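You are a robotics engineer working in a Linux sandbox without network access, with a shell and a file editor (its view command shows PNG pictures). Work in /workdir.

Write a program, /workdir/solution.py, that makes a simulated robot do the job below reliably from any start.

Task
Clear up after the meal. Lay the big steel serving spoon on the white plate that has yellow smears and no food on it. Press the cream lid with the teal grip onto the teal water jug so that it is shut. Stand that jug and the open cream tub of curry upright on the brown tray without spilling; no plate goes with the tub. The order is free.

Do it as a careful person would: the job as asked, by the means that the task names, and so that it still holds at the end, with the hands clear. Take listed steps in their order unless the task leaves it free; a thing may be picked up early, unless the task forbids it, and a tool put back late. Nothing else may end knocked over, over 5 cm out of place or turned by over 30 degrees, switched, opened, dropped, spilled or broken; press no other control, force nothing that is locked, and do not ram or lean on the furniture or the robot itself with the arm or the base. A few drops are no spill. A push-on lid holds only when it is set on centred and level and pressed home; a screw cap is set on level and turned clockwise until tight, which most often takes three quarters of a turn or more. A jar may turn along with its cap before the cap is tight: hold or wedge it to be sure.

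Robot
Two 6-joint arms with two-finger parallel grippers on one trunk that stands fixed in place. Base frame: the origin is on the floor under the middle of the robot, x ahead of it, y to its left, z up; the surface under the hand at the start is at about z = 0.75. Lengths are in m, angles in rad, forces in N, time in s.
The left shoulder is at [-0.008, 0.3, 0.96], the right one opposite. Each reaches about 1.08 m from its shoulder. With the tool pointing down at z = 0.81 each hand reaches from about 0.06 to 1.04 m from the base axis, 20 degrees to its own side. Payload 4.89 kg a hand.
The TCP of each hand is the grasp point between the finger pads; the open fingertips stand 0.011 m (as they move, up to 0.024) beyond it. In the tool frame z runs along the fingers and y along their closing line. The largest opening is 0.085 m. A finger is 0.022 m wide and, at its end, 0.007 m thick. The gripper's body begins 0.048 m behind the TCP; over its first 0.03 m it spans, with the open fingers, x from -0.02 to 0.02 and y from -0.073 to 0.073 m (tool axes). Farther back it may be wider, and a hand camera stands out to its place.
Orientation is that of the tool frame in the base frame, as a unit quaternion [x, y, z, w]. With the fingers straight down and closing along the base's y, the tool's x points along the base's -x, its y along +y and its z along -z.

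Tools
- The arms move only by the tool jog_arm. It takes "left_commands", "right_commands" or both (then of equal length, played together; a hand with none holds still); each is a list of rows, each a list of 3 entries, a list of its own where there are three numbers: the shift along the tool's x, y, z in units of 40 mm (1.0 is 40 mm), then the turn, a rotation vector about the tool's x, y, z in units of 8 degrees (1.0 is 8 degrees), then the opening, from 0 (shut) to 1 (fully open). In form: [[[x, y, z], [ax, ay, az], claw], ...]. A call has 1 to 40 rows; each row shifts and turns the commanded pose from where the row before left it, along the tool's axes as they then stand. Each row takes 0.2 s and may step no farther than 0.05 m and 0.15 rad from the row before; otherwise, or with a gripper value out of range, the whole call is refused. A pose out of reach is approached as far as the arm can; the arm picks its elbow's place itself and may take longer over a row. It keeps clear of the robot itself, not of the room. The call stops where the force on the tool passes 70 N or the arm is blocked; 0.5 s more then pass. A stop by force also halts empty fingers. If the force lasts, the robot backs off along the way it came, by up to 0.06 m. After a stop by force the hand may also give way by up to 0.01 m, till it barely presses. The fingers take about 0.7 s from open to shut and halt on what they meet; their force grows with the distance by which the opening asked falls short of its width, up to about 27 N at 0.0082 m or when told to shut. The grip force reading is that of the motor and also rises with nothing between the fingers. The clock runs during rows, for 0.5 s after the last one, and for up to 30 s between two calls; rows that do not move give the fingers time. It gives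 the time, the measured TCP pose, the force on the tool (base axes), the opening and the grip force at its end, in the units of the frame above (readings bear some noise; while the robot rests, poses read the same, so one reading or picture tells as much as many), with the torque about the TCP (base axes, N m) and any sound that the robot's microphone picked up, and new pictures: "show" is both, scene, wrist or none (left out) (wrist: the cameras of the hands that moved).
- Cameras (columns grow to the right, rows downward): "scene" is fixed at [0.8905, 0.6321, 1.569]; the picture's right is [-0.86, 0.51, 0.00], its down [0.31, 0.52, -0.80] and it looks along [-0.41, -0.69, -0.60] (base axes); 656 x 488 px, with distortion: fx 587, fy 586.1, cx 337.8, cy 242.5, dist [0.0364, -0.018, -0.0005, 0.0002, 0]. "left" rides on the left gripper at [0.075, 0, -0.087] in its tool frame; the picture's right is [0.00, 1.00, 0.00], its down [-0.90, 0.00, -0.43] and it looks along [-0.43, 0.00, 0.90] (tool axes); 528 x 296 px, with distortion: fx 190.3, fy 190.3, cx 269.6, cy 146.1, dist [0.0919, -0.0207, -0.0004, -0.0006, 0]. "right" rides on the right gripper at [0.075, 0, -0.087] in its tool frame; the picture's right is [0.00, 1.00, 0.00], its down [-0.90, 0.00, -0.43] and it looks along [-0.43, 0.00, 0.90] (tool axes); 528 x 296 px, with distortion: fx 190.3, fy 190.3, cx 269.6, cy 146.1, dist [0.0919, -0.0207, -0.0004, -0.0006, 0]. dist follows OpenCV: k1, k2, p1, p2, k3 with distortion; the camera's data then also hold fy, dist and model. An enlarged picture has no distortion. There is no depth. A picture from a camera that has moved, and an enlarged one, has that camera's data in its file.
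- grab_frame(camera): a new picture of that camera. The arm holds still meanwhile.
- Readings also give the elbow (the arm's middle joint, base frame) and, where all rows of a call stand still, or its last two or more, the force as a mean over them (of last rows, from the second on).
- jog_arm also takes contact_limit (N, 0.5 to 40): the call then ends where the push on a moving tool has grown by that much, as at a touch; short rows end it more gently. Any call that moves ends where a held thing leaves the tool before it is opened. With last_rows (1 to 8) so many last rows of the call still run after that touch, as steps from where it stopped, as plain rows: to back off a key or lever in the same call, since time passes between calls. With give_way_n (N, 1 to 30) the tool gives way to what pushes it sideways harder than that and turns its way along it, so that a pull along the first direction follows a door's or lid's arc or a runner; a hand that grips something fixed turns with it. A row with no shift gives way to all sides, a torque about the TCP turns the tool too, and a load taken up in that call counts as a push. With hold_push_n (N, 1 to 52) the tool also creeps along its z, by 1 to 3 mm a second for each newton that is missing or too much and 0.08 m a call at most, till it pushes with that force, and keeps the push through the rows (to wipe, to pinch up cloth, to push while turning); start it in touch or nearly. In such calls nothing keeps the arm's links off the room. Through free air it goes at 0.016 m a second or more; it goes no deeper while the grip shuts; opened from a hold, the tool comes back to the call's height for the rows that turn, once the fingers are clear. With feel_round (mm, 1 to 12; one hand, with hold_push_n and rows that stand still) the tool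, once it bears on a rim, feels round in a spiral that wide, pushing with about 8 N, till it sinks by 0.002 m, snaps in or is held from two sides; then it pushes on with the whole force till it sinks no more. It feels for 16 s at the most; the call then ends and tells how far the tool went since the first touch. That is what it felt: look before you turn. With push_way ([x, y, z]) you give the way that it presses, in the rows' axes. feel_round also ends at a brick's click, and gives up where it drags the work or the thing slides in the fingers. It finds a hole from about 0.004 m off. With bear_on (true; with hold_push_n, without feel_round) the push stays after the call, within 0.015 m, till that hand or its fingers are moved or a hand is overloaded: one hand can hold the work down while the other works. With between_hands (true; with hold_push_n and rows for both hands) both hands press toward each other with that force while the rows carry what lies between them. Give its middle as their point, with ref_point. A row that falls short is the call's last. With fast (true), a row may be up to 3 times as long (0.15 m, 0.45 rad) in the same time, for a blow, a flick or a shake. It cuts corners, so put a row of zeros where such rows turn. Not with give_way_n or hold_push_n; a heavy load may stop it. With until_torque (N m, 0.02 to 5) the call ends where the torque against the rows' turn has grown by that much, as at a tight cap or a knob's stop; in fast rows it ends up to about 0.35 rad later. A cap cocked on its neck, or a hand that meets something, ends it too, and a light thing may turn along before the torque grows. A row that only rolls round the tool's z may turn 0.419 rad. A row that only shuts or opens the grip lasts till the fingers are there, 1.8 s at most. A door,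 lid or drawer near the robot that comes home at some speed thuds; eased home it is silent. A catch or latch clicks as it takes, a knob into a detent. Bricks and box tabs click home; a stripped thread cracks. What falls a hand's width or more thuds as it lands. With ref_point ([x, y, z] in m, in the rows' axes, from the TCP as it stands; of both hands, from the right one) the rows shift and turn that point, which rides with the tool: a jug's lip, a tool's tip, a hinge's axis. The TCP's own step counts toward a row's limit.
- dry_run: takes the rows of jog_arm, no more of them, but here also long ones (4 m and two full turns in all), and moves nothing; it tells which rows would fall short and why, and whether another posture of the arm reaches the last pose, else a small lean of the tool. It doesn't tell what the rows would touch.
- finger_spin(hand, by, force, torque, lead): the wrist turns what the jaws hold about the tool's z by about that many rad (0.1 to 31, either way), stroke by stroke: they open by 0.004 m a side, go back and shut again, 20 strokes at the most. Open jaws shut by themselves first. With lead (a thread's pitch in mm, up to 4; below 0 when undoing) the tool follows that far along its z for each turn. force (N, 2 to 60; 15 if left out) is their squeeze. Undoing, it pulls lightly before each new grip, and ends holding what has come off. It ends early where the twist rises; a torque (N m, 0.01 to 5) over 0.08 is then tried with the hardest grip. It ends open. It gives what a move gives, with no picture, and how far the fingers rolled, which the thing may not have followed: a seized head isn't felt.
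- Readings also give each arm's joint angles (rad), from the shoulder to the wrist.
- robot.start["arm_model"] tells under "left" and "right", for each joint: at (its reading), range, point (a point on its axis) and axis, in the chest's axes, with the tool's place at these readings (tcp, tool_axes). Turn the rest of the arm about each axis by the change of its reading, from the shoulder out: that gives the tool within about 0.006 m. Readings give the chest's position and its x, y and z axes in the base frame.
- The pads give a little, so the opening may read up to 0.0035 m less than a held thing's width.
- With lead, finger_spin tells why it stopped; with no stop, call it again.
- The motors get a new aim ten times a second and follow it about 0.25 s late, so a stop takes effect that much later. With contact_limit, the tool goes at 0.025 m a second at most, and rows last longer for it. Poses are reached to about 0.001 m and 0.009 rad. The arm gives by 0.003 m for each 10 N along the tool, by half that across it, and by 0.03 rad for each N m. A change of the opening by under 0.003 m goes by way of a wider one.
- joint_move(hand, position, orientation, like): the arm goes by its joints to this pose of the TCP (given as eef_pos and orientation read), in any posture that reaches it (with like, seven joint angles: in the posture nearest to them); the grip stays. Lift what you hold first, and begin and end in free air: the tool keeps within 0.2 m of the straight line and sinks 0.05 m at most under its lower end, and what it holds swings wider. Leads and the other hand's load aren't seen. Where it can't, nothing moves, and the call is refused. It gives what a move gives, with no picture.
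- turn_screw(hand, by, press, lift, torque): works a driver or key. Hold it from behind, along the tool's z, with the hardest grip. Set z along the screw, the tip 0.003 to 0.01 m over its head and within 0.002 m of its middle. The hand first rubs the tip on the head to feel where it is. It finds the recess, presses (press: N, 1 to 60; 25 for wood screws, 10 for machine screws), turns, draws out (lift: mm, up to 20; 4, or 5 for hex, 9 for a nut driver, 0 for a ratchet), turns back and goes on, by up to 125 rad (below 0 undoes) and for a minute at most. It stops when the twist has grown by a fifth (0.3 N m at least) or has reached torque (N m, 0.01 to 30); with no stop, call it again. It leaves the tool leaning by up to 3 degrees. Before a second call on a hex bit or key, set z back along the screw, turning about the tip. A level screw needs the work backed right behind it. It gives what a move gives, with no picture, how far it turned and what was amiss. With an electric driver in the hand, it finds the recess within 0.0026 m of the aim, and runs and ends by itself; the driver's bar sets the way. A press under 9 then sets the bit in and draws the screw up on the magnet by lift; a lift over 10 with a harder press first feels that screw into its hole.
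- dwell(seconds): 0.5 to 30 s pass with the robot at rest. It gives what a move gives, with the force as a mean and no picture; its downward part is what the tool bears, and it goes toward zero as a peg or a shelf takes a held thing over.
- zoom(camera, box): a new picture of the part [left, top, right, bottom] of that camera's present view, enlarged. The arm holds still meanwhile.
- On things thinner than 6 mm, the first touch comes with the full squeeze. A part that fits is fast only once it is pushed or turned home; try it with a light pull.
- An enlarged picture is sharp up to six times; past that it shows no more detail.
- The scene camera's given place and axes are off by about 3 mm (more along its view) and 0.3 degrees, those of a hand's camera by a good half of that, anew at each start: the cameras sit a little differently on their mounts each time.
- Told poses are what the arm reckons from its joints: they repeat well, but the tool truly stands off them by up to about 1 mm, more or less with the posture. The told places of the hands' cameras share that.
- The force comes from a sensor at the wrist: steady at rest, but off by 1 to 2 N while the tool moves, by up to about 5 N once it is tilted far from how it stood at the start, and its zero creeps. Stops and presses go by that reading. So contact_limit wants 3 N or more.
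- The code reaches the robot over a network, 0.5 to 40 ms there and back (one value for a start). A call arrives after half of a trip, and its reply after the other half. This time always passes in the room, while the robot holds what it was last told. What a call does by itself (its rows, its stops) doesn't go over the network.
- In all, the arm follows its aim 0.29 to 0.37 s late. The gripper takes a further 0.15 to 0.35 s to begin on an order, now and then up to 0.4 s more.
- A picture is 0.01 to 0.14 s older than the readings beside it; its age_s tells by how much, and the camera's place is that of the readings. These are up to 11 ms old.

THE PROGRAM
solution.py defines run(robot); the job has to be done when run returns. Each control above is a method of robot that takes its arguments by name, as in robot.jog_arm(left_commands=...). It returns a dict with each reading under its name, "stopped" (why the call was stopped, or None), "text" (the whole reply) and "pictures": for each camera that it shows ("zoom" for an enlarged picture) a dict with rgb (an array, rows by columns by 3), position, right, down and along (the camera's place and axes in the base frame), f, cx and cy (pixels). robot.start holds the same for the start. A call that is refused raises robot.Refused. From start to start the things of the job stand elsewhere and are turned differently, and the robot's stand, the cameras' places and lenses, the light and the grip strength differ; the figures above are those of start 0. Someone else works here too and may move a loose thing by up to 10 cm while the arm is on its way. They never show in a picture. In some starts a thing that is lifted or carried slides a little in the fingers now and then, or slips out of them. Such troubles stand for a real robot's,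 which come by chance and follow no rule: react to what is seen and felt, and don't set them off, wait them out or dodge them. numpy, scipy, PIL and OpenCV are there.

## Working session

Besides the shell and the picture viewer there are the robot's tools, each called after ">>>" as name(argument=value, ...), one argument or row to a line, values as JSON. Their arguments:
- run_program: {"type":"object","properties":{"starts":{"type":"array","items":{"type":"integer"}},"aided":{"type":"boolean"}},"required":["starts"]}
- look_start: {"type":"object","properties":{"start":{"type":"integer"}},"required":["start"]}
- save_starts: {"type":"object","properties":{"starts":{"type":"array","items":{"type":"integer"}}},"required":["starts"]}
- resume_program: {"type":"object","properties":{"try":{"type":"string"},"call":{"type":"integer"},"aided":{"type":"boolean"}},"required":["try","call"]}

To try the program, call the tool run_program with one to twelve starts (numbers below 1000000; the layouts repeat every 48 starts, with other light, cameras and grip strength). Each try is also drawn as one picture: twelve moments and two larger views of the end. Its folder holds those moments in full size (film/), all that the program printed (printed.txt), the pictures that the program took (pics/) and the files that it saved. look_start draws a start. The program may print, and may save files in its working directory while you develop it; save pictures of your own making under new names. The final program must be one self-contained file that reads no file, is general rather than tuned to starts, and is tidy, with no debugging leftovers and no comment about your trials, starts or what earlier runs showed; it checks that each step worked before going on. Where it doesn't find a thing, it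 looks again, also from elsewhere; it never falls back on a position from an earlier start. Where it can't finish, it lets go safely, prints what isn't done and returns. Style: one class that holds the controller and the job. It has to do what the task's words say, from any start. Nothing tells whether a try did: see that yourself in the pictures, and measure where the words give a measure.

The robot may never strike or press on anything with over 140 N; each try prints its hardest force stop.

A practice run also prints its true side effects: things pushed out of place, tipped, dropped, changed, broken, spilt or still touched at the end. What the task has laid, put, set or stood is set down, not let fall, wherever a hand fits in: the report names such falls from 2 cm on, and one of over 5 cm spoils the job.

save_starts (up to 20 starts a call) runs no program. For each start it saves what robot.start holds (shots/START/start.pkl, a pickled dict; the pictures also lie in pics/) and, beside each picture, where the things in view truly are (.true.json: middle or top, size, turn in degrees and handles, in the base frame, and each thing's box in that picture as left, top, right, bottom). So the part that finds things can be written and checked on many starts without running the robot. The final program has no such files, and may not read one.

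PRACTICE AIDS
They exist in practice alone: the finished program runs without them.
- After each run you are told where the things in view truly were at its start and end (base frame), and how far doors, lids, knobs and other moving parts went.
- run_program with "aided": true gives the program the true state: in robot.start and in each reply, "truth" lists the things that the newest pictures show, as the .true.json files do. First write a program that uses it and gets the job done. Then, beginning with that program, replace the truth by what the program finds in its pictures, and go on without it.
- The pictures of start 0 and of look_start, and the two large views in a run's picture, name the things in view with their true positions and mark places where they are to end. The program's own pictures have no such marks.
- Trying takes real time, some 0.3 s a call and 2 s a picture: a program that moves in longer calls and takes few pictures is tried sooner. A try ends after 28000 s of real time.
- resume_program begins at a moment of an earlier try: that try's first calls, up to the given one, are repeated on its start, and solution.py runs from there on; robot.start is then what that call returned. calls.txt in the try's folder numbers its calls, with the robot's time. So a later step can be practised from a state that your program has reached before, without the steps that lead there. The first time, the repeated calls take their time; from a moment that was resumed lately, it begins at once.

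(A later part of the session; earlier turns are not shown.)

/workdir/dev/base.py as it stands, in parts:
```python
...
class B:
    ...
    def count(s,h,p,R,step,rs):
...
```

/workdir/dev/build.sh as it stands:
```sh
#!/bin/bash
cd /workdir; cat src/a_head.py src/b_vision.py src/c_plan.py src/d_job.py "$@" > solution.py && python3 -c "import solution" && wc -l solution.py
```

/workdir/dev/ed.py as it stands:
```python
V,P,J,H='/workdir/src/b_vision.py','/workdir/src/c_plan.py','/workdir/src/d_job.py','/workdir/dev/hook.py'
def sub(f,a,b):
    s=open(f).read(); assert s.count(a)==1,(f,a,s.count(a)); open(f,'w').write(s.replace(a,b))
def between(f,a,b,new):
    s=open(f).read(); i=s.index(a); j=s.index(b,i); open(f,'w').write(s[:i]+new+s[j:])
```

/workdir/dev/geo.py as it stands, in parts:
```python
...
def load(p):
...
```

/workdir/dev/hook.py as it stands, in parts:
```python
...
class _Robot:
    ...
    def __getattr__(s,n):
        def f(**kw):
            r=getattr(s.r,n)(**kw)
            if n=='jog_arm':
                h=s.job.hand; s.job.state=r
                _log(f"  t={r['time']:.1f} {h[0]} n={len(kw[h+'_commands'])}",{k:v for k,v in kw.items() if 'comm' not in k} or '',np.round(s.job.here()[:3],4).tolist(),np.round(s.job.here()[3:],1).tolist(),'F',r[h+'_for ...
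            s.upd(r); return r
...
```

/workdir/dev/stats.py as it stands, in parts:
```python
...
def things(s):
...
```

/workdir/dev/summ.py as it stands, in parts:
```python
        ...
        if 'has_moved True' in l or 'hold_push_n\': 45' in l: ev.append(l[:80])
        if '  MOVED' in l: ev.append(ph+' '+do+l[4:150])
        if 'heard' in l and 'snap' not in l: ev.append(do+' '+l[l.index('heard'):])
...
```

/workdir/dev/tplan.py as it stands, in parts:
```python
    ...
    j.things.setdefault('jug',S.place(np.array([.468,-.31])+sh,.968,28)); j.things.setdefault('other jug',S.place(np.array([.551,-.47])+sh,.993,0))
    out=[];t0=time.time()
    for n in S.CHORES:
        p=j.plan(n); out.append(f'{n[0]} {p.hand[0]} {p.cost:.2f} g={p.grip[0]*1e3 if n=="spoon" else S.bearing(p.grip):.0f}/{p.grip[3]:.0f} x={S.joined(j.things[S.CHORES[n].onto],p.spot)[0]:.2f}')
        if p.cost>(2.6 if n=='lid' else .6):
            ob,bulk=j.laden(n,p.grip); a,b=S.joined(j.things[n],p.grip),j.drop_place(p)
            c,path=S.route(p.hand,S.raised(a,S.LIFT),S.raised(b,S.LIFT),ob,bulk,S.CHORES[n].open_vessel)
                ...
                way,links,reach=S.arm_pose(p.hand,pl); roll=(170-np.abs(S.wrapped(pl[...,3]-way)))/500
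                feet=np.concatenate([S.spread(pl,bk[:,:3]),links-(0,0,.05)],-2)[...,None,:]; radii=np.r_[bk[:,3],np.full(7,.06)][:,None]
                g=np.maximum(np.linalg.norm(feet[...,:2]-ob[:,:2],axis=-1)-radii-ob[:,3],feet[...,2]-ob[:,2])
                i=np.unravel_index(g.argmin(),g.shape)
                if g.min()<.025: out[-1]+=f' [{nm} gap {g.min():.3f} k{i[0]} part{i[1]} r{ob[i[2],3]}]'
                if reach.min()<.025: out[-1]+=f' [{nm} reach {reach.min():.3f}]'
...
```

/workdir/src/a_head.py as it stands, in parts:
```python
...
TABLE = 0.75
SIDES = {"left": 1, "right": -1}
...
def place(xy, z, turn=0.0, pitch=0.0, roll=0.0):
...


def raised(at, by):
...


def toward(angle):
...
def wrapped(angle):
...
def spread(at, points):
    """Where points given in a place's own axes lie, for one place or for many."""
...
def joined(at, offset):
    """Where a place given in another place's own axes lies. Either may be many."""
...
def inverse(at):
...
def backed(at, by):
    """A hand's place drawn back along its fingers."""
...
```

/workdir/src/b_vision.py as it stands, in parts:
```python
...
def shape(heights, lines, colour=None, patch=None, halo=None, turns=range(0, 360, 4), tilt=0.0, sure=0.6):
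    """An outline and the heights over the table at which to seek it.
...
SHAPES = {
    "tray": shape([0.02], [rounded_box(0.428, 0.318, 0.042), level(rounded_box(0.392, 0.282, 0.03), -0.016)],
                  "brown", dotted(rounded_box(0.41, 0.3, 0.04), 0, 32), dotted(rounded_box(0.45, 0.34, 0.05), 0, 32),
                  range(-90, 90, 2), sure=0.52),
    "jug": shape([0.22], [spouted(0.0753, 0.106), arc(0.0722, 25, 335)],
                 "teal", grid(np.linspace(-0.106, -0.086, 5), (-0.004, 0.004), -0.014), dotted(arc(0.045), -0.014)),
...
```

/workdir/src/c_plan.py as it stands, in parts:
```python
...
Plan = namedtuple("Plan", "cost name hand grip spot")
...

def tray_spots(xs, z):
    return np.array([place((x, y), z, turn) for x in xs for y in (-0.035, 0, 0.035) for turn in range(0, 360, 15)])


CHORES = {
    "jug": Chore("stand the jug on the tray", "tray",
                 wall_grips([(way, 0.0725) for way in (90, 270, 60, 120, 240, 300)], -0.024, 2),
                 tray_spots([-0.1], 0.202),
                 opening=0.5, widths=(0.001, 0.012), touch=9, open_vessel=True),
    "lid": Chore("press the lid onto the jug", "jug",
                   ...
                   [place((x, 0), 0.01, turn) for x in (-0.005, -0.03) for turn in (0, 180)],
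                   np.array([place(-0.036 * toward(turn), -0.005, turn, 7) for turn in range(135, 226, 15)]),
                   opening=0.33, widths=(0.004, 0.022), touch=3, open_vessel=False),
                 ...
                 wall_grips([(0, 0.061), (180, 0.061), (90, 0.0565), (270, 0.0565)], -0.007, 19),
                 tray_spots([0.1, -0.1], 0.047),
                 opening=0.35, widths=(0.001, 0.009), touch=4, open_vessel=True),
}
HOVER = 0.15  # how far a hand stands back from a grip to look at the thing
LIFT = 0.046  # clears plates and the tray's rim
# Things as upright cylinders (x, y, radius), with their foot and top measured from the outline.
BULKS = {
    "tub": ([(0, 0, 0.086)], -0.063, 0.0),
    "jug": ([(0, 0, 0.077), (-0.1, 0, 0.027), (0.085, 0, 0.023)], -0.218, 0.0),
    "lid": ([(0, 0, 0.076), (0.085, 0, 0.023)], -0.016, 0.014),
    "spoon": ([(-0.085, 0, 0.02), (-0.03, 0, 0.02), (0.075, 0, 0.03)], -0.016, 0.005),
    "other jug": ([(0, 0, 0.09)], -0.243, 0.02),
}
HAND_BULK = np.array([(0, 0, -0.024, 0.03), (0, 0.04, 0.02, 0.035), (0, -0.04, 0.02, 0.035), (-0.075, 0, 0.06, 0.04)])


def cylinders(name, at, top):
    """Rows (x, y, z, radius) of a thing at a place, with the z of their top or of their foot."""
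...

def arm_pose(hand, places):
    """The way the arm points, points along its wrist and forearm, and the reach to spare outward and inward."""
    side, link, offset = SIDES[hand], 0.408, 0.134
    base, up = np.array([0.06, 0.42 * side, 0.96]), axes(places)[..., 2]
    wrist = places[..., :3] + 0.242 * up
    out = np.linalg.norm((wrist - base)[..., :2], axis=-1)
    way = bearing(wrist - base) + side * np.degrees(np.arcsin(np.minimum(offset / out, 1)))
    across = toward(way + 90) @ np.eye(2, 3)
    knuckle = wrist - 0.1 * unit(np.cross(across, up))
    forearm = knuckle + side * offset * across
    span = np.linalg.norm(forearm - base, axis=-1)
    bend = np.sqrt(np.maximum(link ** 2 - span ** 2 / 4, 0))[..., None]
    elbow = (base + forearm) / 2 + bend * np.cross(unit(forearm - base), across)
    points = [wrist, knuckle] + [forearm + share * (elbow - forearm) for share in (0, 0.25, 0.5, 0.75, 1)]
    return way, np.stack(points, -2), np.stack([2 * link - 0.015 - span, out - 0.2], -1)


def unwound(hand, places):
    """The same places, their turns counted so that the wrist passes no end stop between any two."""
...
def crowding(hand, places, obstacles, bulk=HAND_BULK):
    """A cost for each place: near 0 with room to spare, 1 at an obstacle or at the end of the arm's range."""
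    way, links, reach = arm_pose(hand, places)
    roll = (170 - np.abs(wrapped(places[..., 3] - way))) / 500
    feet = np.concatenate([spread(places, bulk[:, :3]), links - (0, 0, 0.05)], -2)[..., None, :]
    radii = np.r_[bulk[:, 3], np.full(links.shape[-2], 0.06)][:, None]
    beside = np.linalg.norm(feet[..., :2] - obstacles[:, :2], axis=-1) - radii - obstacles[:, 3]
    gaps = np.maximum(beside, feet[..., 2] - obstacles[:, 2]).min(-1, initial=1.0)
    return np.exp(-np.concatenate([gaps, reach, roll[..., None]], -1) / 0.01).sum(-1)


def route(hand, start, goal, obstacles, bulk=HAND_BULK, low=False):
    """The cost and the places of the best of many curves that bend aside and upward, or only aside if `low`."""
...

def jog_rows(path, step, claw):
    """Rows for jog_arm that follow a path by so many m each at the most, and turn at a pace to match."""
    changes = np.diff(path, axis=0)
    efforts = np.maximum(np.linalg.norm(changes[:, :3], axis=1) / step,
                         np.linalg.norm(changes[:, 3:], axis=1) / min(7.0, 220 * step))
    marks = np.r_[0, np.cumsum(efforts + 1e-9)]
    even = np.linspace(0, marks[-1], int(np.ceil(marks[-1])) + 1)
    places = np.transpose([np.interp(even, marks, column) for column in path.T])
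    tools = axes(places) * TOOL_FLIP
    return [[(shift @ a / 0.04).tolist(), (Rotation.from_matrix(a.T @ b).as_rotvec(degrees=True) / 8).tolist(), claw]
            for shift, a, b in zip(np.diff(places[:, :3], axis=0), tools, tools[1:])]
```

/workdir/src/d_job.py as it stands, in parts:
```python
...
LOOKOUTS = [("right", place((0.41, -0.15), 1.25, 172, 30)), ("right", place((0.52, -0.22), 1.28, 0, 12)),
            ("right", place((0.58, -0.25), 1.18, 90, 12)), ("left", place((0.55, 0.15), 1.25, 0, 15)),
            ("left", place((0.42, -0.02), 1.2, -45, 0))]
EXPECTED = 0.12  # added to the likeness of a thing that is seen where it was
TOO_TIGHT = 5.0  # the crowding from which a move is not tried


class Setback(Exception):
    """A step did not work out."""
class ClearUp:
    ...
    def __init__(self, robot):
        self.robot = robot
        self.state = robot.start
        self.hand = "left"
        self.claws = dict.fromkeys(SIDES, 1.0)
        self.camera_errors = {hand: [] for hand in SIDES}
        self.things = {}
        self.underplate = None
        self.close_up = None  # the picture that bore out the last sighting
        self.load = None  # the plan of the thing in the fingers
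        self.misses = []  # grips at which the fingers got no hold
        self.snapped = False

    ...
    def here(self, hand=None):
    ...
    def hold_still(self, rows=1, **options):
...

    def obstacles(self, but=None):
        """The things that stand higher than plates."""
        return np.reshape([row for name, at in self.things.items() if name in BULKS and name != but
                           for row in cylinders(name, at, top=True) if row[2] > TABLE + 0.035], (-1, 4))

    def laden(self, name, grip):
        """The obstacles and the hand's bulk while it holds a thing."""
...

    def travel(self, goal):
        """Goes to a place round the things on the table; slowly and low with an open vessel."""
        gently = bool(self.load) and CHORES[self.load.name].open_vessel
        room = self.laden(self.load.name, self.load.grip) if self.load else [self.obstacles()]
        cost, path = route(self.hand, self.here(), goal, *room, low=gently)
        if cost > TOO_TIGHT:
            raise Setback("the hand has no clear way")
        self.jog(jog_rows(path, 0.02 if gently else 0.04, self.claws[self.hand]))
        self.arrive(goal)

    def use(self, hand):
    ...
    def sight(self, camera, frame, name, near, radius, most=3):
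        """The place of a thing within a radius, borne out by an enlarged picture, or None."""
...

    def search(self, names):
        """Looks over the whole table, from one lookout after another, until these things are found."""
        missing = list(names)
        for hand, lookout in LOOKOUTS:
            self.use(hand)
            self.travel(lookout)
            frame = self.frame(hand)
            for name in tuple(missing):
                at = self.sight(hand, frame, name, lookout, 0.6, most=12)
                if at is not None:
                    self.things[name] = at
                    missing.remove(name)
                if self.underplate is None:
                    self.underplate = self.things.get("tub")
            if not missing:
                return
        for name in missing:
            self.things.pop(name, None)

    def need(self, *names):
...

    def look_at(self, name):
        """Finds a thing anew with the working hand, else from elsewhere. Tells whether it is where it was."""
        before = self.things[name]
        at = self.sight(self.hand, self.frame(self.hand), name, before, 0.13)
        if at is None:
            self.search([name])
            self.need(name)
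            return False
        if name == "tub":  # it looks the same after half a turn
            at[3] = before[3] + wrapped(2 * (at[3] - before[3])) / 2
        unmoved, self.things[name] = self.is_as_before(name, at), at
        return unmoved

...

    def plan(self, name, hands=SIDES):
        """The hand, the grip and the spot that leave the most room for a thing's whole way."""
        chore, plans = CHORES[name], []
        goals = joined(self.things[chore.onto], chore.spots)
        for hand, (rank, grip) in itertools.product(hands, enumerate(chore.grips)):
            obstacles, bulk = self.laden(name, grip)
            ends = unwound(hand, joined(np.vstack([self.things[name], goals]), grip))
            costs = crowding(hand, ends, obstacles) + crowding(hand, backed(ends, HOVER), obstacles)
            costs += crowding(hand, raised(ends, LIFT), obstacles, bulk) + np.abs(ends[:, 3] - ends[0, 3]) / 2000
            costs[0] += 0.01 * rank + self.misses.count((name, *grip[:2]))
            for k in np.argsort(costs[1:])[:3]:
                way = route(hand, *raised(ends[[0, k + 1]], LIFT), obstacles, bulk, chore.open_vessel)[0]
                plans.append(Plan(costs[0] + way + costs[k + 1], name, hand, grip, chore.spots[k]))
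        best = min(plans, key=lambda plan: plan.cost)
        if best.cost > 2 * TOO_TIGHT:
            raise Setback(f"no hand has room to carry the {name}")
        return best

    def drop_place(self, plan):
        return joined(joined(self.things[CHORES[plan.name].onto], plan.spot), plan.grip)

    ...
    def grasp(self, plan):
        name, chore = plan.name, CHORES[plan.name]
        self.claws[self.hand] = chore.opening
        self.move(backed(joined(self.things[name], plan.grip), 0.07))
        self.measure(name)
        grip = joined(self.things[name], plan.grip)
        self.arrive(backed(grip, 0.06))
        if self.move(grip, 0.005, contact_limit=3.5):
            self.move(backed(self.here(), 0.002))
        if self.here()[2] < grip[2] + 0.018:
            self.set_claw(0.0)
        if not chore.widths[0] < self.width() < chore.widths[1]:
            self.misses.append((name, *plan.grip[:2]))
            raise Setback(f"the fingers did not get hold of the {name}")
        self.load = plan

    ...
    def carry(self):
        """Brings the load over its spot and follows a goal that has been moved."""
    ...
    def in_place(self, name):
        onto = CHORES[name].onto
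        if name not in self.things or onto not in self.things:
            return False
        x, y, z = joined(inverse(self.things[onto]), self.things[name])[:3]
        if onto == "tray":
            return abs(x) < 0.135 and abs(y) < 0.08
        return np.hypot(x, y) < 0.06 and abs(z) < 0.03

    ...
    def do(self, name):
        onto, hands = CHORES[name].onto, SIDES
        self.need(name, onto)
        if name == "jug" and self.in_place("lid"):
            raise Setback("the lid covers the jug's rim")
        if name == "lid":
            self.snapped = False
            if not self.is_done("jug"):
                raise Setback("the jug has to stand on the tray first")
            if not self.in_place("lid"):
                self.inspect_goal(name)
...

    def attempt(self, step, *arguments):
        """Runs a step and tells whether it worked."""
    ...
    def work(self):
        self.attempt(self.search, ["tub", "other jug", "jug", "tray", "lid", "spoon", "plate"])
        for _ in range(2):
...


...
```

View /workdir/view/m.png

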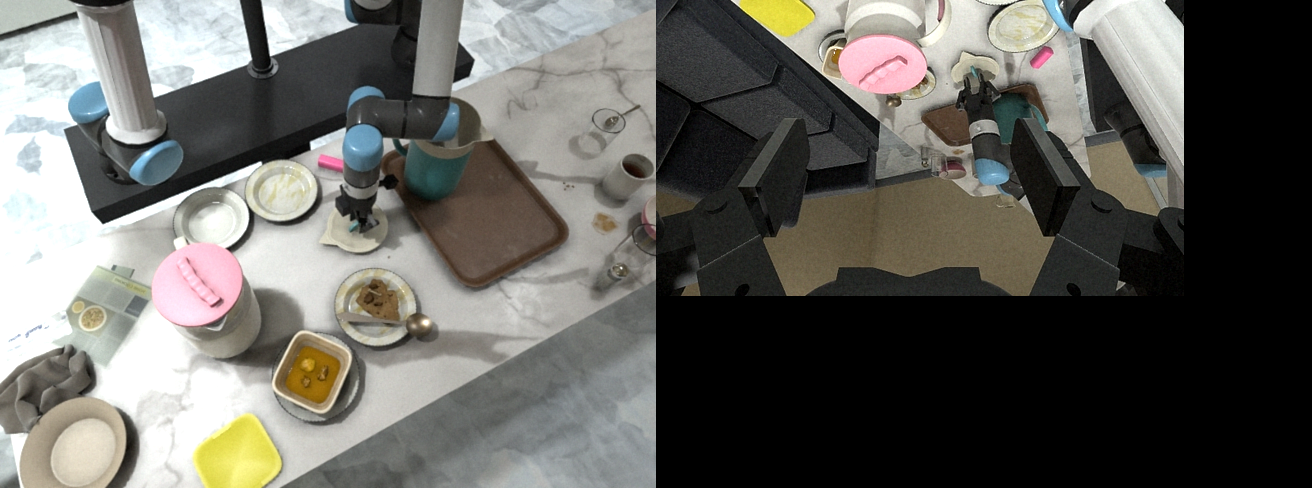

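```bash
cd /workdir/dev; python3 - <<'EOF'
from ed import *
sub(P,'''def tray_spots(xs, z):
    return np.array([place((x, y), z, turn) for x in xs for y in (-0.035, 0, 0.035) for turn in range(0, 360, 15)])''','''def tray_spots(z):
    return np.array([place((x, y), z, turn) for x in (-0.105, 0.105) for y in (-0.04, 0, 0.04)
                     for turn in range(0, 360, 15)])''')
sub(P,''' 2),
                 tray_spots([-0.1], 0.202),''',' 2), tray_spots(0.202),')
sub(P,''' 19),
                 tray_spots([0.1, -0.1], 0.047),''',' 19), tray_spots(0.047),')
sub(P,'-0.036 * toward(turn), -0.005, turn, 7','-0.012 * toward(turn), 0.002, turn, 3')
sub(P,'''(-0.075, 0, 0.06, 0.04)])
''','''(-0.075, 0, 0.06, 0.04)])
ARM_RADII = np.array([0.06, 0.07, 0.082, 0.065, 0.065, 0.065, 0.08])  # round the points of arm_pose
''')
sub(P,'''def arm_pose(''','''def obstacles_among(things, *but):
    """The cylinders of the things that stand higher than plates."""
    return np.reshape([row for name, at in things.items() if name in BULKS and name not in but
                       for row in cylinders(name, at, top=True) if row[2] > TABLE + 0.035], (-1, 4))


def laden_bulk(name, grip):
    return np.vstack([HAND_BULK, cylinders(name, inverse(grip), top=False)])


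def arm_pose(''')
sub(P,'''    feet = np.concatenate([spread(places, bulk[:, :3]), links - (0, 0, 0.05)], -2)[..., None, :]
    radii = np.r_[bulk[:, 3], np.full(links.shape[-2], 0.06)][:, None]
''','''    feet = np.concatenate([spread(places, bulk[:, :3]), links - np.outer(ARM_RADII, (0, 0, 1))], -2)[..., None, :]
    radii = np.r_[bulk[:, 3], ARM_RADII][:, None]
''')
sub(P,'''def jog_rows(''','''def plans_for(things, name, hands=SIDES):
    """Hands, grips and spots for a chore, beginning with those that leave the most room all the way."""
    chore, plans = CHORES[name], []
    obstacles = obstacles_among(things, name)
    for hand, (rank, grip) in itertools.product(hands, enumerate(chore.grips)):
        bulk = laden_bulk(name, grip)
        ends = unwound(hand, joined(np.vstack([things[name], joined(things[chore.onto], chore.spots)]), grip))
        costs = np.r_[crowding(hand, ends[:1], obstacles) + 0.01 * rank,
                      crowding(hand, ends[1:], obstacles_among(things, name, chore.onto))]
        costs += crowding(hand, backed(ends, HOVER), obstacles) + crowding(hand, raised(ends, LIFT), obstacles, bulk)
        costs += np.abs(ends[:, 3] - ends[0, 3]) / 2000
        best_turns = {tuple(chore.spots[k - 1, :2]): k for k in np.argsort(-costs) if k}
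        for k in best_turns.values():
            if costs[0] + costs[k] < TOO_TIGHT:
                way = route(hand, *raised(ends[[0, k]], LIFT), obstacles, bulk, chore.open_vessel)[0]
                plans.append(Plan(costs[0] + way + costs[k], name, hand, grip, chore.spots[k - 1]))
    return sorted((plan for plan in plans if plan.cost < TOO_TIGHT), key=lambda plan: plan.cost)


def with_foresight(things, jug_plans):
    """The best plan for each spot of the tall jug, with the cost of the other chores added."""
    for plan in {tuple(plan.spot[:2]): plan for plan in reversed(jug_plans)}.values():
        then, cost = dict(things, jug=joined(things["tray"], plan.spot)), plan.cost
        for name, chore in CHORES.items():
            if name != "jug" and name in then and chore.onto in then:
                plans = plans_for(then, name)
                cost += plans[0].cost if plans else 2 * TOO_TIGHT
                then[name] = joined(then[chore.onto], plans[0].spot) if plans else then[name]
        yield plan._replace(cost=cost)


def jog_rows(''')
sub(P,"LIFT = 0.046  # clears plates and the tray's rim\n","LIFT = 0.046  # clears plates and the tray's rim\nTOO_TIGHT = 4.0  # the crowding from which a move is not tried\n")
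sub(J,"TOO_TIGHT = 5.0  # the crowding from which a move is not tried\n","")
between(J,'    def obstacles(','    def travel(','')
sub(J,'''        room = self.laden(self.load.name, self.load.grip) if self.load else [self.obstacles()]
''','''        room = [obstacles_among(self.things)]
        if self.load:
            room = obstacles_among(self.things, self.load.name), laden_bulk(self.load.name, self.load.grip)
''')
between(J,'    def plan(','    def drop_place(','''    def plan(self, name, hands=SIDES):
        """The best plan among the grips that have failed the least."""
        plans = plans_for(self.things, name, hands)
        if not plans:
            del self.things[name]
            raise Setback(f"no hand has room to carry the {name}")
        misses = [self.misses.count((name, plan.hand, *plan.grip)) for plan in plans]
        plans = [plan for plan, count in zip(plans, misses) if count == min(misses)]
        return min(with_foresight(self.things, plans) if name == "jug" else plans, key=lambda plan: plan.cost)

''')
sub(J,"self.misses.append((name, *plan.grip[:2]))","self.misses.append((name, plan.hand, *plan.grip))")
for f in('tplan.py','tplan2.py'):
    s=open(f).read()
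    s=s.replace("ob,bulk=j.laden(n,p.grip);","ob,bulk=S.obstacles_among(j.things,n),S.laden_bulk(n,p.grip);").replace("links-(0,0,.05)","links-np.outer(S.ARM_RADII,(0,0,1))").replace("np.full(7,.06)","S.ARM_RADII").replace("(2.6 if n=='lid' else .6)",".7").replace("    out=[];t0","    j.things['tray'][3]=S.wrapped(2*j.things['tray'][3])/2\n    out=[];t0").replace("if g.min()<.025","if g.min()<.02 and not(n=='lid' and nm=='b')")
    open(f,'w').write(s)
EOF
./build.sh dev/hook.py; cd ..; python3 dev/tplan.py > /tmp/a & python3 dev/tplan2.py > /tmp/b; wait; cat /tmp/a /tmp/b | sed 's/ g=0\/4 x=0...//; s/ g=90\/0//; s/ g=-5\/180 x=0...//'
```

```text
991 solution.py
0 [0.514 0.174] j r 2.39 x=0.41 [path gap 0.013 k0 part4 r0.09] | l r 0.33 | s r 1.09 [a gap 0.010 k0 part6 r0.09] [path gap 0.010 k0 part9 r0.09] | t r 0.58 g=90/180 x=0.62 6.1
1 [0.558 0.251] j l 2.87 x=0.45 [path gap 0.013 k0 part4 r0.09] | l r 0.35 | s r 1.25 [a gap 0.010 k0 part7 r0.09] [path gap 0.011 k0 part9 r0.09] | t r 0.88 g=0/90 x=0.66 [a gap 0.019 k0 part7 r0.09] [hov reach 0.013] 5.9
2 [0.519 0.223] j l 1.31 x=0.41 [path gap 0.013 k0 part4 r0.09] | l r 0.34 | s l 0.25 | t l 0.34 g=180/270 x=0.62 5.5
3 [0.568 0.219] j l 1.40 x=0.46 [path gap 0.013 k0 part4 r0.09] | l r 0.38 | s l 0.27 | t l 0.37 g=180/270 x=0.67 6.0
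4 [0.472 0.201] j r 2.40 x=0.36 [path gap 0.013 k0 part4 r0.09] | l r 0.33 | s r 1.09 [a gap 0.010 k0 part6 r0.09] [path gap 0.010 k0 part9 r0.09] | t r 0.59 g=90/180 x=0.57 6.5
5 [0.498 0.342] j l 1.18 x=0.39 [path gap 0.013 k0 part4 r0.09] | l l 0.35 | s l 0.20 | t l 0.23 g=180/270 x=0.60 6.1
6 [0.602 0.172] j l 2.41 x=0.50 [path gap 0.013 k0 part4 r0.09] | l r 0.34 | s r 1.09 [a gap 0.010 k0 part6 r0.09] [path gap 0.010 k0 part9 r0.09] | t r 0.59 g=90/180 x=0.71 6.2
7 [0.49 0.31] j l 1.33 x=0.38 [path gap 0.013 k0 part4 r0.09] | l l 0.38 | s l 0.30 | t l 0.26 g=180/270 x=0.60 6.0
8 [0.552 0.254] j l 1.41 x=0.44 [path gap 0.013 k0 part4 r0.09] | l r 0.36 | s l 0.25 | t l 0.41 g=180/90 x=0.65 6.1
9 [0.518 0.27 ] j l 1.34 x=0.41 [path gap 0.013 k0 part4 r0.09] | l r 0.39 | s l 0.24 | t l 0.31 g=180/90 x=0.63 5.9
10 [0.558 0.261] j l 2.89 x=0.46 [path gap 0.013 k0 part4 r0.09] | l r 0.36 | s r 1.25 [a gap 0.010 k0 part7 r0.09] [path gap 0.011 k0 part9 r0.09] | t r 0.90 g=0/90 x=0.67 [a gap 0.019 k0 part7 r0.09] [hov reach 0.013] 5.4
11 [0.516 0.29 ] j l 1.25 x=0.41 [path gap 0.013 k0 part4 r0.09] | l l 0.36 | s l 0.24 | t l 0.25 g=180/270 x=0.63 5.7
12 [0.528 0.301] j l 1.39 x=0.42 [path gap 0.013 k0 part4 r0.09] | l r 0.50 | s l 0.22 | t l 0.30 g=180/90 x=0.63 5.3
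13 [0.632 0.223] j l 2.95 x=0.74 [path gap 0.013 k0 part4 r0.09] | l l 0.36 | s r 1.25 [a gap 0.010 k0 part7 r0.09] [path gap 0.011 k0 part9 r0.09] | t l 0.95 g=180/270 x=0.53 [a reach 0.015] [path gap 0.011 k11 part7 r0.027] [path reach 0.010] 4.8
14 [0.519 0.216] j l 2.43 x=0.41 [path gap 0.013 k0 part4 r0.09] | l r 0.34 | s r 1.09 [a gap 0.010 k0 part6 r0.09] [path gap 0.010 k0 part9 r0.09] | t r 0.60 g=90/180 x=0.63 5.8
15 [0.516 0.278] j l 1.31 x=0.41 [path gap 0.013 k0 part4 r0.09] | l r 0.38 | s l 0.26 | t l 0.29 g=180/90 x=0.62 5.1
16 [0.504 0.197] j l 2.40 x=0.40 [path gap 0.013 k0 part4 r0.09] | l r 0.33 | s r 1.09 [a gap 0.010 k0 part6 r0.09] [path gap 0.010 k0 part9 r0.09] | t r 0.59 g=90/180 x=0.61 5.5
17 [0.558 0.217] j l 2.43 x=0.45 [path gap 0.013 k0 part4 r0.09] | l r 0.35 | s r 1.09 [a gap 0.010 k0 part6 r0.09] [path gap 0.010 k0 part9 r0.09] | t r 0.60 g=90/180 x=0.67 5.6
18 [0.593 0.216] j l 2.48 x=0.49 [path gap 0.013 k0 part4 r0.09] | l r 0.34 | s r 1.09 [a gap 0.010 k0 part6 r0.09] [path gap 0.010 k0 part9 r0.09] | t r 0.66 g=90/180 x=0.70 5.8
19 [0.533 0.261] j l 1.24 x=0.44 [path gap 0.013 k0 part4 r0.09] | l l 0.37 | s l 0.24 | t l 0.23 g=180/270 x=0.63 5.3
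(0, 0) [0.46 0.16] j r 2.37 x=0.35 [path gap 0.013 k0 part4 r0.09] | l r 0.33 | s r 1.09 [a gap 0.010 k0 part6 r0.09] [path gap 0.010 k0 part9 r0.09] | t r 0.57 g=90/0 x=0.55 5.9
(0, 0) [0.46 0.26] j l 2.47 x=0.35 [path gap 0.013 k0 part4 r0.09] | l l 0.34 | s l 1.08 [hov reach 0.003] | t r 0.64 g=90/180 x=0.57 6.5
(0, 0) [0.6  0.16] j l 2.40 x=0.49 [path gap 0.013 k0 part4 r0.09] | l r 0.34 | s r 1.09 [a gap 0.010 k0 part6 r0.09] [path gap 0.010 k0 part9 r0.09] | t r 0.60 g=90/180 x=0.71 5.5
(0, 0) [0.6  0.26] j l 2.50 x=0.49 [path gap 0.013 k0 part4 r0.09] | l l 0.38 | s r 1.09 [a gap 0.010 k0 part6 r0.09] [path gap 0.010 k0 part9 r0.09] | t r 0.63 g=90/180 x=0.71 6.7
(0, 0) [0.6  0.16] j l 2.40 x=0.49 [path gap 0.013 k0 part4 r0.09] | l r 0.35 | s r 1.09 [a gap 0.010 k0 part6 r0.09] [path gap 0.010 k0 part9 r0.09] | t r 0.58 g=90/180 x=0.69 5.2
(0.05, 0) [0.495 0.16 ] j r 3.10 x=0.38 [path gap 0.013 k0 part4 r0.09] | l r 0.33 | s r 1.23 [a gap 0.010 k0 part6 r0.09] [path gap 0.010 k0 part9 r0.09] | t r 1.16 g=0/90 x=0.60 [a gap 0.017 k0 part6 r0.09] [hov reach 0.010] [path gap 0.017 k0 part7 r0.09] 3.1
(0.05, 0) [0.495 0.26 ] j r 3.17 x=0.39 [path gap 0.013 k0 part4 r0.09] | l r 0.35 | s r 1.23 [a gap 0.010 k0 part6 r0.09] [path gap 0.010 k0 part9 r0.09] | t r 1.18 g=0/90 x=0.61 [a gap 0.017 k0 part6 r0.09] [hov reach 0.010] [path gap 0.017 k0 part7 r0.09] 2.9
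(0.05, 0) [0.635 0.16 ] j r 3.22 x=0.52 [path gap 0.013 k0 part4 r0.09] | l r 0.43 | s r 1.23 [a gap 0.010 k0 part6 r0.09] [path gap 0.010 k0 part9 r0.09] | t r 1.17 g=0/90 x=0.75 [a gap 0.017 k0 part6 r0.09] [hov reach 0.010] [path gap 0.017 k0 part7 r0.09] 3.0
(0.05, 0) [0.635 0.26 ] j l 3.29 x=0.52 [path gap 0.013 k0 part4 r0.09] | l l 0.39 | s r 1.23 [a gap 0.010 k0 part6 r0.09] [path gap 0.010 k0 part9 r0.09] | t r 1.26 g=0/90 x=0.75 [a gap 0.017 k0 part6 r0.09] [hov reach 0.010] [path gap 0.017 k0 part7 r0.09] 2.9
(0.05, 0) [0.635 0.16 ] j r 3.14 x=0.52 [path gap 0.013 k0 part4 r0.09] | l r 0.37 | s r 1.23 [a gap 0.010 k0 part6 r0.09] [path gap 0.010 k0 part9 r0.09] | t r 1.16 g=0/90 x=0.72 [a gap 0.017 k0 part6 r0.09] [hov reach 0.010] [path gap 0.017 k0 part7 r0.09] 2.9
(0.05, 0.1) [0.495 0.25 ] j l 1.35 x=0.38 [path gap 0.013 k0 part4 r0.09] | l r 0.34 | s l 0.38 | t l 0.25 g=180/270 x=0.58 5.7
(0.05, 0.1) [0.495 0.35 ] j l 1.32 x=0.38 [path gap 0.013 k0 part4 r0.09] | l l 0.35 | s l 0.30 | t l 0.27 g=180/270 x=0.61 5.8
(0.05, 0.1) [0.635 0.25 ] j l 1.81 x=0.74 [path gap 0.013 k0 part4 r0.09] | l l 0.35 | s l 0.53 g=-30/180 x=0.35 | t l 0.54 g=180/270 x=0.52 5.1
(0.05, 0.1) [0.635 0.35 ] j l 1.33 x=0.75 [path gap 0.013 k0 part4 r0.09] | l l 0.35 | s l 0.31 | t l 0.27 g=180/270 x=0.52 5.4
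(0.05, 0.1) [0.635 0.25 ] j l 1.92 x=0.75 [path gap 0.013 k0 part4 r0.09] | l l 0.34 | s l 0.78 g=-30/180 x=0.35 [a gap 0.019 k0 part6 r0.077] [hov reach 0.024] | t l 0.41 g=180/270 x=0.53 4.5
(0, 0.1) [0.46 0.25] j l 1.20 x=0.35 [path gap 0.013 k0 part4 r0.09] | l r 0.34 | s l 0.26 | t l 0.22 g=180/270 x=0.55 5.1
(0, 0.1) [0.46 0.35] j l 1.22 x=0.35 [path gap 0.013 k0 part4 r0.09] | l l 0.34 | s l 0.20 | t l 0.26 g=180/90 x=0.57 5.4
(0, 0.1) [0.6  0.25] j l 1.67 x=0.70 [path gap 0.013 k0 part4 r0.09] | l l 0.35 | s l 0.40 g=-30/180 x=0.30 | t l 0.53 g=180/270 x=0.49 5.0
(0, 0.1) [0.6  0.35] j l 1.23 x=0.71 [path gap 0.013 k0 part4 r0.09] | l l 0.35 | s l 0.21 | t l 0.27 g=180/270 x=0.49 5.2
(0, 0.1) [0.6  0.25] j l 1.72 x=0.71 [path gap 0.013 k0 part4 r0.09] | l l 0.34 | s l 0.64 g=-30/180 x=0.30 | t l 0.35 g=180/270 x=0.50 4.4
```

```bash
cd /workdir/dev; python3 - <<'EOF'
from ed import *
sub(J,'''        self.things = {}
''','''        self.things = {}  # where each thing was last known to be
        self.unsure = set(SHAPES)  # things to be searched for before they are used
''')
between(J,'    def search(','    def look_at(','''    def search(self, *names):
        """Looks over the whole table, from one lookout after another, until all these things are found."""
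        for hand, lookout in LOOKOUTS:
            missing = [name for name in names if name in self.unsure]
            if not missing:
                return
            self.use(hand)
            self.travel(lookout)
            frame = self.frame(hand)
            for name in missing:
                at = self.sight(hand, frame, name, lookout, 0.6, most=12)
                if at is not None:
                    self.things[name] = at
                    self.unsure.remove(name)
                if self.underplate is None:
                    self.underplate = self.things.get("tub")
        if self.unsure.intersection(names):
            raise Setback(f"the {min(self.unsure.intersection(names))} is nowhere to be seen")

''')
sub(J,'''            self.search([name])
            self.need(name)
''','''            self.unsure.add(name)
            self.search(name)
''')
sub(J,"            del self.things[name]\n","            self.unsure |= {name, CHORES[name].onto}\n")
sub(J,"if name not in self.things or onto not in self.things:","if self.unsure & {name, onto}:")
sub(J,"self.need(name, onto)","self.search(name, onto)")
sub(J,'self.attempt(self.search, ["tub", "other jug", "jug", "tray", "lid", "spoon", "plate"])','self.attempt(self.search, *SHAPES)')
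sub(H,"if 'heard' in l])","if 'heard' in l or 'leant' in l])")
sub('/workdir/dev/summ.py',"        if '  MOVED' in l:","        if 'leant' in l: ev.append(l[l.index('the ',l.index('leant')-25):])\n        if '  MOVED' in l:")
EOF
cat > drop2.py <<'EOF'

def _main(j):
    rng=np.random.default_rng(int(j.robot.start['pictures']['scene']['f']*1000))
    todo=set(_WHICH[rng.integers(len(_WHICH))]); carry=j.carry
    def carry2():
        name=j.load.name
        if name in todo:
            todo.remove(name); g=CHORES[name].open_vessel
            _,path=route(j.hand,j.here(),raised(j.drop_place(j.load),LIFT),obstacles_among(j.things,name),laden_bulk(name,j.load.grip),g)
            rows=jog_rows(path,.02 if g else .04,0.0); f=rng.uniform(0,.9); n=int(len(rows)*f)
            rows=rows[:n+3]
            for r in rows[n:]: r[2]=0.3
            print('drop',name,round(f,2))
            j.robot.jog_arm(**{j.hand+'_commands':rows}); j.hold_still(4)
        return carry()
    j.carry=carry2
    j.work()
_WHICH=[('jug','spoon'),('lid','tub')]
EOF
./build.sh dev/hook.py dev/drop2.py
```

```text
1003 solution.py
```

>>> run_program(
  starts=[98,99,102,104,109,110,111,114],
  aided=true,
)

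```text
start 98: the program ran to its end; ended at 267 s after 171 calls; force stops 0; side effects: plate roti was pushed out of place; picture: runs/014_start98/film.png
truly, at the start (base frame, m): serving spoon middle [0.717, -0.107, 0.78], turned -125.0 degrees; curry plate middle [0.296, -0.167, 0.764], turned -50.0 degrees; water jug middle [0.46, -0.264, 0.859], turned 28.0 degrees; canteen tray middle [0.519, 0.223, 0.761], turned 178.0 degrees; food tub middle [0.749, -0.295, 0.788], turned -52.0 degrees; jug lid middle [0.551, -0.42, 0.997], turned 2.0 degrees; water jug middle [0.529, -0.421, 0.869], turned 2.0 degrees; potato piece middle [0.726, -0.297, 0.777], turned -128.0 degrees; chicken piece middle [0.756, -0.316, 0.776], turned -28.0 degrees; chicken piece middle [0.758, -0.278, 0.777], turned -50.0 degrees; underplate middle [0.752, -0.291, 0.764], turned -70.0 degrees
truly, at the end (base frame, m): serving spoon middle [0.306, -0.177, 0.777], turned -44.0 degrees; curry plate middle [0.296, -0.167, 0.764], turned -50.0 degrees; water jug middle [0.406, 0.228, 0.863], turned 28.0 degrees; canteen tray middle [0.519, 0.223, 0.761], turned 178.0 degrees; food tub middle [0.627, 0.209, 0.787], turned 146.0 degrees; jug lid middle [0.551, -0.42, 0.997], turned 2.0 degrees
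drop lid 0.28
Setback: the lid slipped out of the fingers.
Setback: the lid slipped out of the fingers.
drop tub 0.22
All done.
t 267.0

start 99: the program ran to its end; ended at 272 s after 180 calls; force stops 0; side effects: scrap was pushed out of place; picture: runs/014_start99/film.png
truly, at the start (base frame, m): serving spoon middle [0.717, -0.107, 0.78], turned -125.0 degrees; curry plate middle [0.296, -0.167, 0.764], turned -50.0 degrees; water jug middle [0.46, -0.264, 0.859], turned 28.0 degrees; canteen tray middle [0.568, 0.219, 0.761], turned 0.0 degrees; food tub middle [0.749, -0.295, 0.788], turned -52.0 degrees; jug lid middle [0.551, -0.42, 0.997], turned 2.0 degrees; water jug middle [0.529, -0.421, 0.869], turned 2.0 degrees; potato piece middle [0.727, -0.297, 0.777], turned -128.0 degrees; chicken piece middle [0.756, -0.316, 0.776], turned -28.0 degrees; chicken piece middle [0.758, -0.278, 0.777], turned -50.0 degrees; jug lid middle [0.47, -0.056, 0.764], turned -90.0 degrees; underplate middle [0.752, -0.291, 0.764], turned -70.0 degrees; chicken scrap middle [0.63, -0.082, 0.765], turned -117.0 degrees; chicken bone middle [0.645, -0.089, 0.766], turned -142.0 degrees; tub lid middle [0.825, -0.5, 0.754], turned -82.0 degrees
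truly, at the end (base frame, m): serving spoon middle [0.305, -0.178, 0.776], turned -47.0 degrees; curry plate middle [0.293, -0.165, 0.764], turned -50.0 degrees; water jug middle [0.455, 0.218, 0.863], turned 26.0 degrees; canteen tray middle [0.568, 0.219, 0.761], turned 0.0 degrees; food tub middle [0.667, 0.178, 0.787], turned -151.0 degrees; jug lid middle [0.551, -0.42, 0.997], turned 2.0 degrees
Setback: the jug has slid in the fingers.
drop jug 0.02
Setback: the jug slipped out of the fingers.
drop spoon 0.1
Setback: the spoon slipped out of the fingers.
All done.
t 272.0

start 102: the program ran to its end; ended at 209 s after 141 calls; force stops 0; side effects: none; picture: runs/014_start102/film.png
truly, at the start (base frame, m): serving spoon middle [0.717, -0.157, 0.78], turned -125.0 degrees; curry plate middle [0.296, -0.217, 0.764], turned -50.0 degrees; water jug middle [0.46, -0.314, 0.859], turned 28.0 degrees; canteen tray middle [0.602, 0.172, 0.761], turned -177.0 degrees; food tub middle [0.749, -0.345, 0.788], turned -52.0 degrees; jug lid middle [0.551, -0.47, 0.997], turned 2.0 degrees; water jug middle [0.529, -0.471, 0.869], turned 2.0 degrees; potato piece middle [0.727, -0.347, 0.777], turned -128.0 degrees; chicken piece middle [0.756, -0.366, 0.776], turned -28.0 degrees; yoghurt plate middle [0.296, -0.405, 0.764], turned -15.0 degrees; chicken piece middle [0.758, -0.328, 0.777], turned -50.0 degrees; underplate middle [0.752, -0.341, 0.764], turned -70.0 degrees
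truly, at the end (base frame, m): serving spoon middle [0.306, -0.229, 0.776], turned -51.0 degrees; curry plate middle [0.296, -0.217, 0.764], turned -50.0 degrees; water jug middle [0.493, 0.16, 0.863], turned 39.0 degrees; canteen tray middle [0.601, 0.172, 0.761], turned -178.0 degrees; food tub middle [0.709, 0.14, 0.787], turned -162.0 degrees; jug lid middle [0.551, -0.47, 0.997], turned 2.0 degrees
drop jug 0.63
drop spoon 0.35
Setback: the spoon slipped out of the fingers.
All done.
t 209.5

start 104: the program ran to its end; ended at 432 s after 269 calls; force stops 0; side effects: none; picture: runs/014_start104/film.png
truly, at the start (base frame, m): serving spoon middle [0.717, -0.107, 0.78], turned -125.0 degrees; curry plate middle [0.296, -0.167, 0.764], turned -50.0 degrees; water jug middle [0.46, -0.264, 0.859], turned 28.0 degrees; canteen tray middle [0.552, 0.254, 0.761], turned 174.0 degrees; food tub middle [0.749, -0.295, 0.788], turned -52.0 degrees; jug lid middle [0.551, -0.42, 0.997], turned 2.0 degrees; water jug middle [0.529, -0.421, 0.869], turned 2.0 degrees
truly, at the end (base frame, m): serving spoon middle [0.306, -0.176, 0.777], turned -44.0 degrees; curry plate middle [0.296, -0.167, 0.764], turned -50.0 degrees; water jug middle [0.444, 0.308, 0.863], turned 27.0 degrees; canteen tray middle [0.552, 0.254, 0.761], turned 174.0 degrees; food tub middle [0.653, 0.212, 0.787], turned 114.0 degrees; jug lid middle [0.551, -0.42, 0.997], turned 2.0 degrees
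drop lid 0.38
Setback: the lid slipped out of the fingers.
Setback: the lid did not snap home.
Setback: no hand has room to carry the lid.
Setback: no hand has room to carry the lid.
Setback: no hand has room to carry the lid.
drop tub 0.03
Setback: the tub slipped out of the fingers.
Setback: no hand has room to carry the lid.
Setback: no hand has room to carry the lid.
Setback: no hand has room to carry the lid.
Setback: no hand has room to carry the lid.
Setback: no hand has room to carry the lid.
Not done: stand the jug on the tray; press the lid onto the jug.
t 431.8

start 109: the program ran to its end; ended at 1022 s after 945 calls; force stops 0; side effects: teal jug tipped; picture: runs/014_start109/film.png
truly, at the start (base frame, m): serving spoon middle [0.767, -0.107, 0.78], turned -125.0 degrees; curry plate middle [0.346, -0.167, 0.764], turned -50.0 degrees; water jug middle [0.51, -0.264, 0.859], turned 28.0 degrees; canteen tray middle [0.632, 0.223, 0.761], turned 179.0 degrees; food tub middle [0.799, -0.295, 0.788], turned -52.0 degrees; jug lid middle [0.601, -0.42, 0.997], turned 2.0 degrees; water jug middle [0.579, -0.421, 0.869], turned 2.0 degrees
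truly, at the end (base frame, m): serving spoon middle [0.767, -0.107, 0.78], turned -125.0 degrees; curry plate middle [0.346, -0.167, 0.764], turned -50.0 degrees; water jug middle [0.603, 0.044, 0.863], turned 67.0 degrees; canteen tray middle [0.632, 0.222, 0.761], turned 179.0 degrees; food tub middle [0.799, -0.295, 0.788], turned -52.0 degrees; jug lid middle [0.601, -0.42, 0.997], turned 2.0 degrees
drop jug 0.88
Setback: something is in the way on the tray.
Setback: the jug is nowhere to be seen.
Setback: the jug is nowhere to be seen.
Setback: the jug is nowhere to be seen.
Setback: the jug is nowhere to be seen.
Setback: the jug is nowhere to be seen.
Setback: the jug is nowhere to be seen.
Setback: the jug is nowhere to be seen.
Setback: the jug is nowhere to be seen.
Setback: the jug is nowhere to be seen.
Setback: no hand has room to carry the spoon.
Setback: no hand has room to carry the spoon.
Setback: no hand has room to carry the spoon.
Setback: no hand has room to carry the spoon.
Setback: no hand has room to carry the spoon.
Setback: no hand has room to carry the tub.
Setback: no hand has room to carry the tub.
Setback: no hand has room to carry the tub.
Setback: no hand has room to carry the tub.
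Setback: no hand has room to carry the tub.
Setback: the jug is nowhere to be seen.
Setback: the jug is nowhere to be seen.
Setback: the jug is nowhere to be seen.
Setback: the jug is nowhere to be seen.
Setback: the jug is nowhere to be seen.
Setback: the jug is nowhere to be seen.
Setback: the jug is nowhere to be seen.
Setback: the jug is nowhere to be seen.
Setback: the jug is nowhere to be seen.
Setback: the jug is nowhere to be seen.
Setback: no hand has room to carry the spoon.
Setback: no hand has room to carry the spoon.
Setback: no hand has room to carry the spoon.
Setback: no hand has room to carry the spoon.
Setback: no hand has room to carry the spoon.
Setback: no hand has room to carry the tub.
Setback: no hand has room to carry the tub.
Setback: no hand has room to carry the tub.
Setback: no hand has room to carry the tub.
Setback: no hand has room to carry the tub.
Not done: stand the jug on the tray; press the lid onto the jug; lay the serving spoon on the smeared plate; stand the curry tub on the tray.
t 1021.6

start 110: the program ran to its end; ended at 267 s after 170 calls; force stops 0; side effects: none; picture: runs/014_start110/film.png
truly, at the start (base frame, m): serving spoon middle [0.717, -0.157, 0.78], turned -125.0 degrees; curry plate middle [0.296, -0.217, 0.764], turned -50.0 degrees; water jug middle [0.46, -0.314, 0.859], turned 28.0 degrees; canteen tray middle [0.519, 0.216, 0.761], turned -164.0 degrees; food tub middle [0.749, -0.345, 0.788], turned -52.0 degrees; jug lid middle [0.551, -0.47, 0.997], turned 2.0 degrees; water jug middle [0.529, -0.471, 0.869], turned 2.0 degrees; jug lid middle [0.47, -0.106, 0.764], turned -90.0 degrees; potato piece middle [0.727, -0.347, 0.777], turned -128.0 degrees; toothpick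 holder middle [0.279, -0.061, 0.764], turned -46.0 degrees; chicken piece middle [0.756, -0.366, 0.776], turned -28.0 degrees; chicken piece middle [0.758, -0.328, 0.777], turned -50.0 degrees; chicken scrap middle [0.63, -0.132, 0.765], turned -117.0 degrees; underplate middle [0.752, -0.341, 0.764], turned -70.0 degrees; yoghurt plate middle [0.296, -0.405, 0.764], turned -15.0 degrees; chicken scrap middle [0.651, -0.159, 0.767], turned -70.0 degrees
truly, at the end (base frame, m): serving spoon middle [0.304, -0.224, 0.777], turned -43.0 degrees; curry plate middle [0.296, -0.217, 0.764], turned -50.0 degrees; water jug middle [0.399, 0.224, 0.863], turned 31.0 degrees; canteen tray middle [0.519, 0.216, 0.761], turned -164.0 degrees; food tub middle [0.629, 0.208, 0.787], turned -134.0 degrees; jug lid middle [0.551, -0.47, 0.997], turned 2.0 degrees
drop lid 0.14
Setback: the lid slipped out of the fingers.
drop tub 0.02
Setback: the tub slipped out of the fingers.
All done.
t 267.1

start 111: the program ran to its end; ended at 221 s after 160 calls; force stops 0; side effects: scrap was pushed out of place; picture: runs/014_start111/film.png
truly, at the start (base frame, m): serving spoon middle [0.717, -0.057, 0.78], turned -125.0 degrees; curry plate middle [0.296, -0.117, 0.764], turned -50.0 degrees; water jug middle [0.46, -0.214, 0.859], turned 28.0 degrees; canteen tray middle [0.516, 0.278, 0.761], turned 180.0 degrees; food tub middle [0.749, -0.245, 0.788], turned -52.0 degrees; jug lid middle [0.551, -0.37, 0.997], turned 2.0 degrees; water jug middle [0.529, -0.371, 0.869], turned 2.0 degrees
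truly, at the end (base frame, m): serving spoon middle [0.31, -0.126, 0.776], turned -40.0 degrees; curry plate middle [0.296, -0.117, 0.764], turned -50.0 degrees; water jug middle [0.408, 0.236, 0.863], turned 31.0 degrees; canteen tray middle [0.516, 0.278, 0.761], turned 180.0 degrees; food tub middle [0.613, 0.237, 0.787], turned -149.0 degrees; jug lid middle [0.551, -0.37, 0.997], turned 2.0 degrees
drop lid 0.71
Setback: the lid slipped out of the fingers.
drop tub 0.23
All done.
t 221.0

start 114: the program ran to its end; ended at 241 s after 166 calls; force stops 0; side effects: none; picture: runs/014_start114/film.png
truly, at the start (base frame, m): serving spoon middle [0.717, -0.157, 0.78], turned -125.0 degrees; curry plate middle [0.296, -0.217, 0.764], turned -50.0 degrees; water jug middle [0.46, -0.314, 0.859], turned 28.0 degrees; canteen tray middle [0.593, 0.216, 0.761], turned -178.0 degrees; food tub middle [0.749, -0.345, 0.788], turned -52.0 degrees; jug lid middle [0.551, -0.47, 0.997], turned 2.0 degrees; water jug middle [0.529, -0.471, 0.869], turned 2.0 degrees; potato piece middle [0.727, -0.347, 0.777], turned -128.0 degrees; chicken piece middle [0.756, -0.366, 0.776], turned -28.0 degrees; chicken piece middle [0.758, -0.328, 0.777], turned -50.0 degrees; underplate middle [0.752, -0.341, 0.764], turned -70.0 degrees; tub lid middle [0.825, -0.55, 0.754], turned -82.0 degrees; yoghurt plate middle [0.296, -0.405, 0.764], turned -15.0 degrees; chicken scrap middle [0.651, -0.159, 0.767], turned -70.0 degrees
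truly, at the end (base frame, m): serving spoon middle [0.305, -0.227, 0.777], turned -43.0 degrees; curry plate middle [0.296, -0.217, 0.764], turned -50.0 degrees; water jug middle [0.484, 0.168, 0.863], turned 35.0 degrees; canteen tray middle [0.593, 0.216, 0.761], turned -178.0 degrees; food tub middle [0.699, 0.185, 0.787], turned -163.0 degrees; jug lid middle [0.551, -0.47, 0.997], turned 2.0 degrees
drop jug 0.03
Setback: the jug slipped out of the fingers.
drop spoon 0.43
Setback: the spoon slipped out of the fingers.
All done.
t 241.4
```

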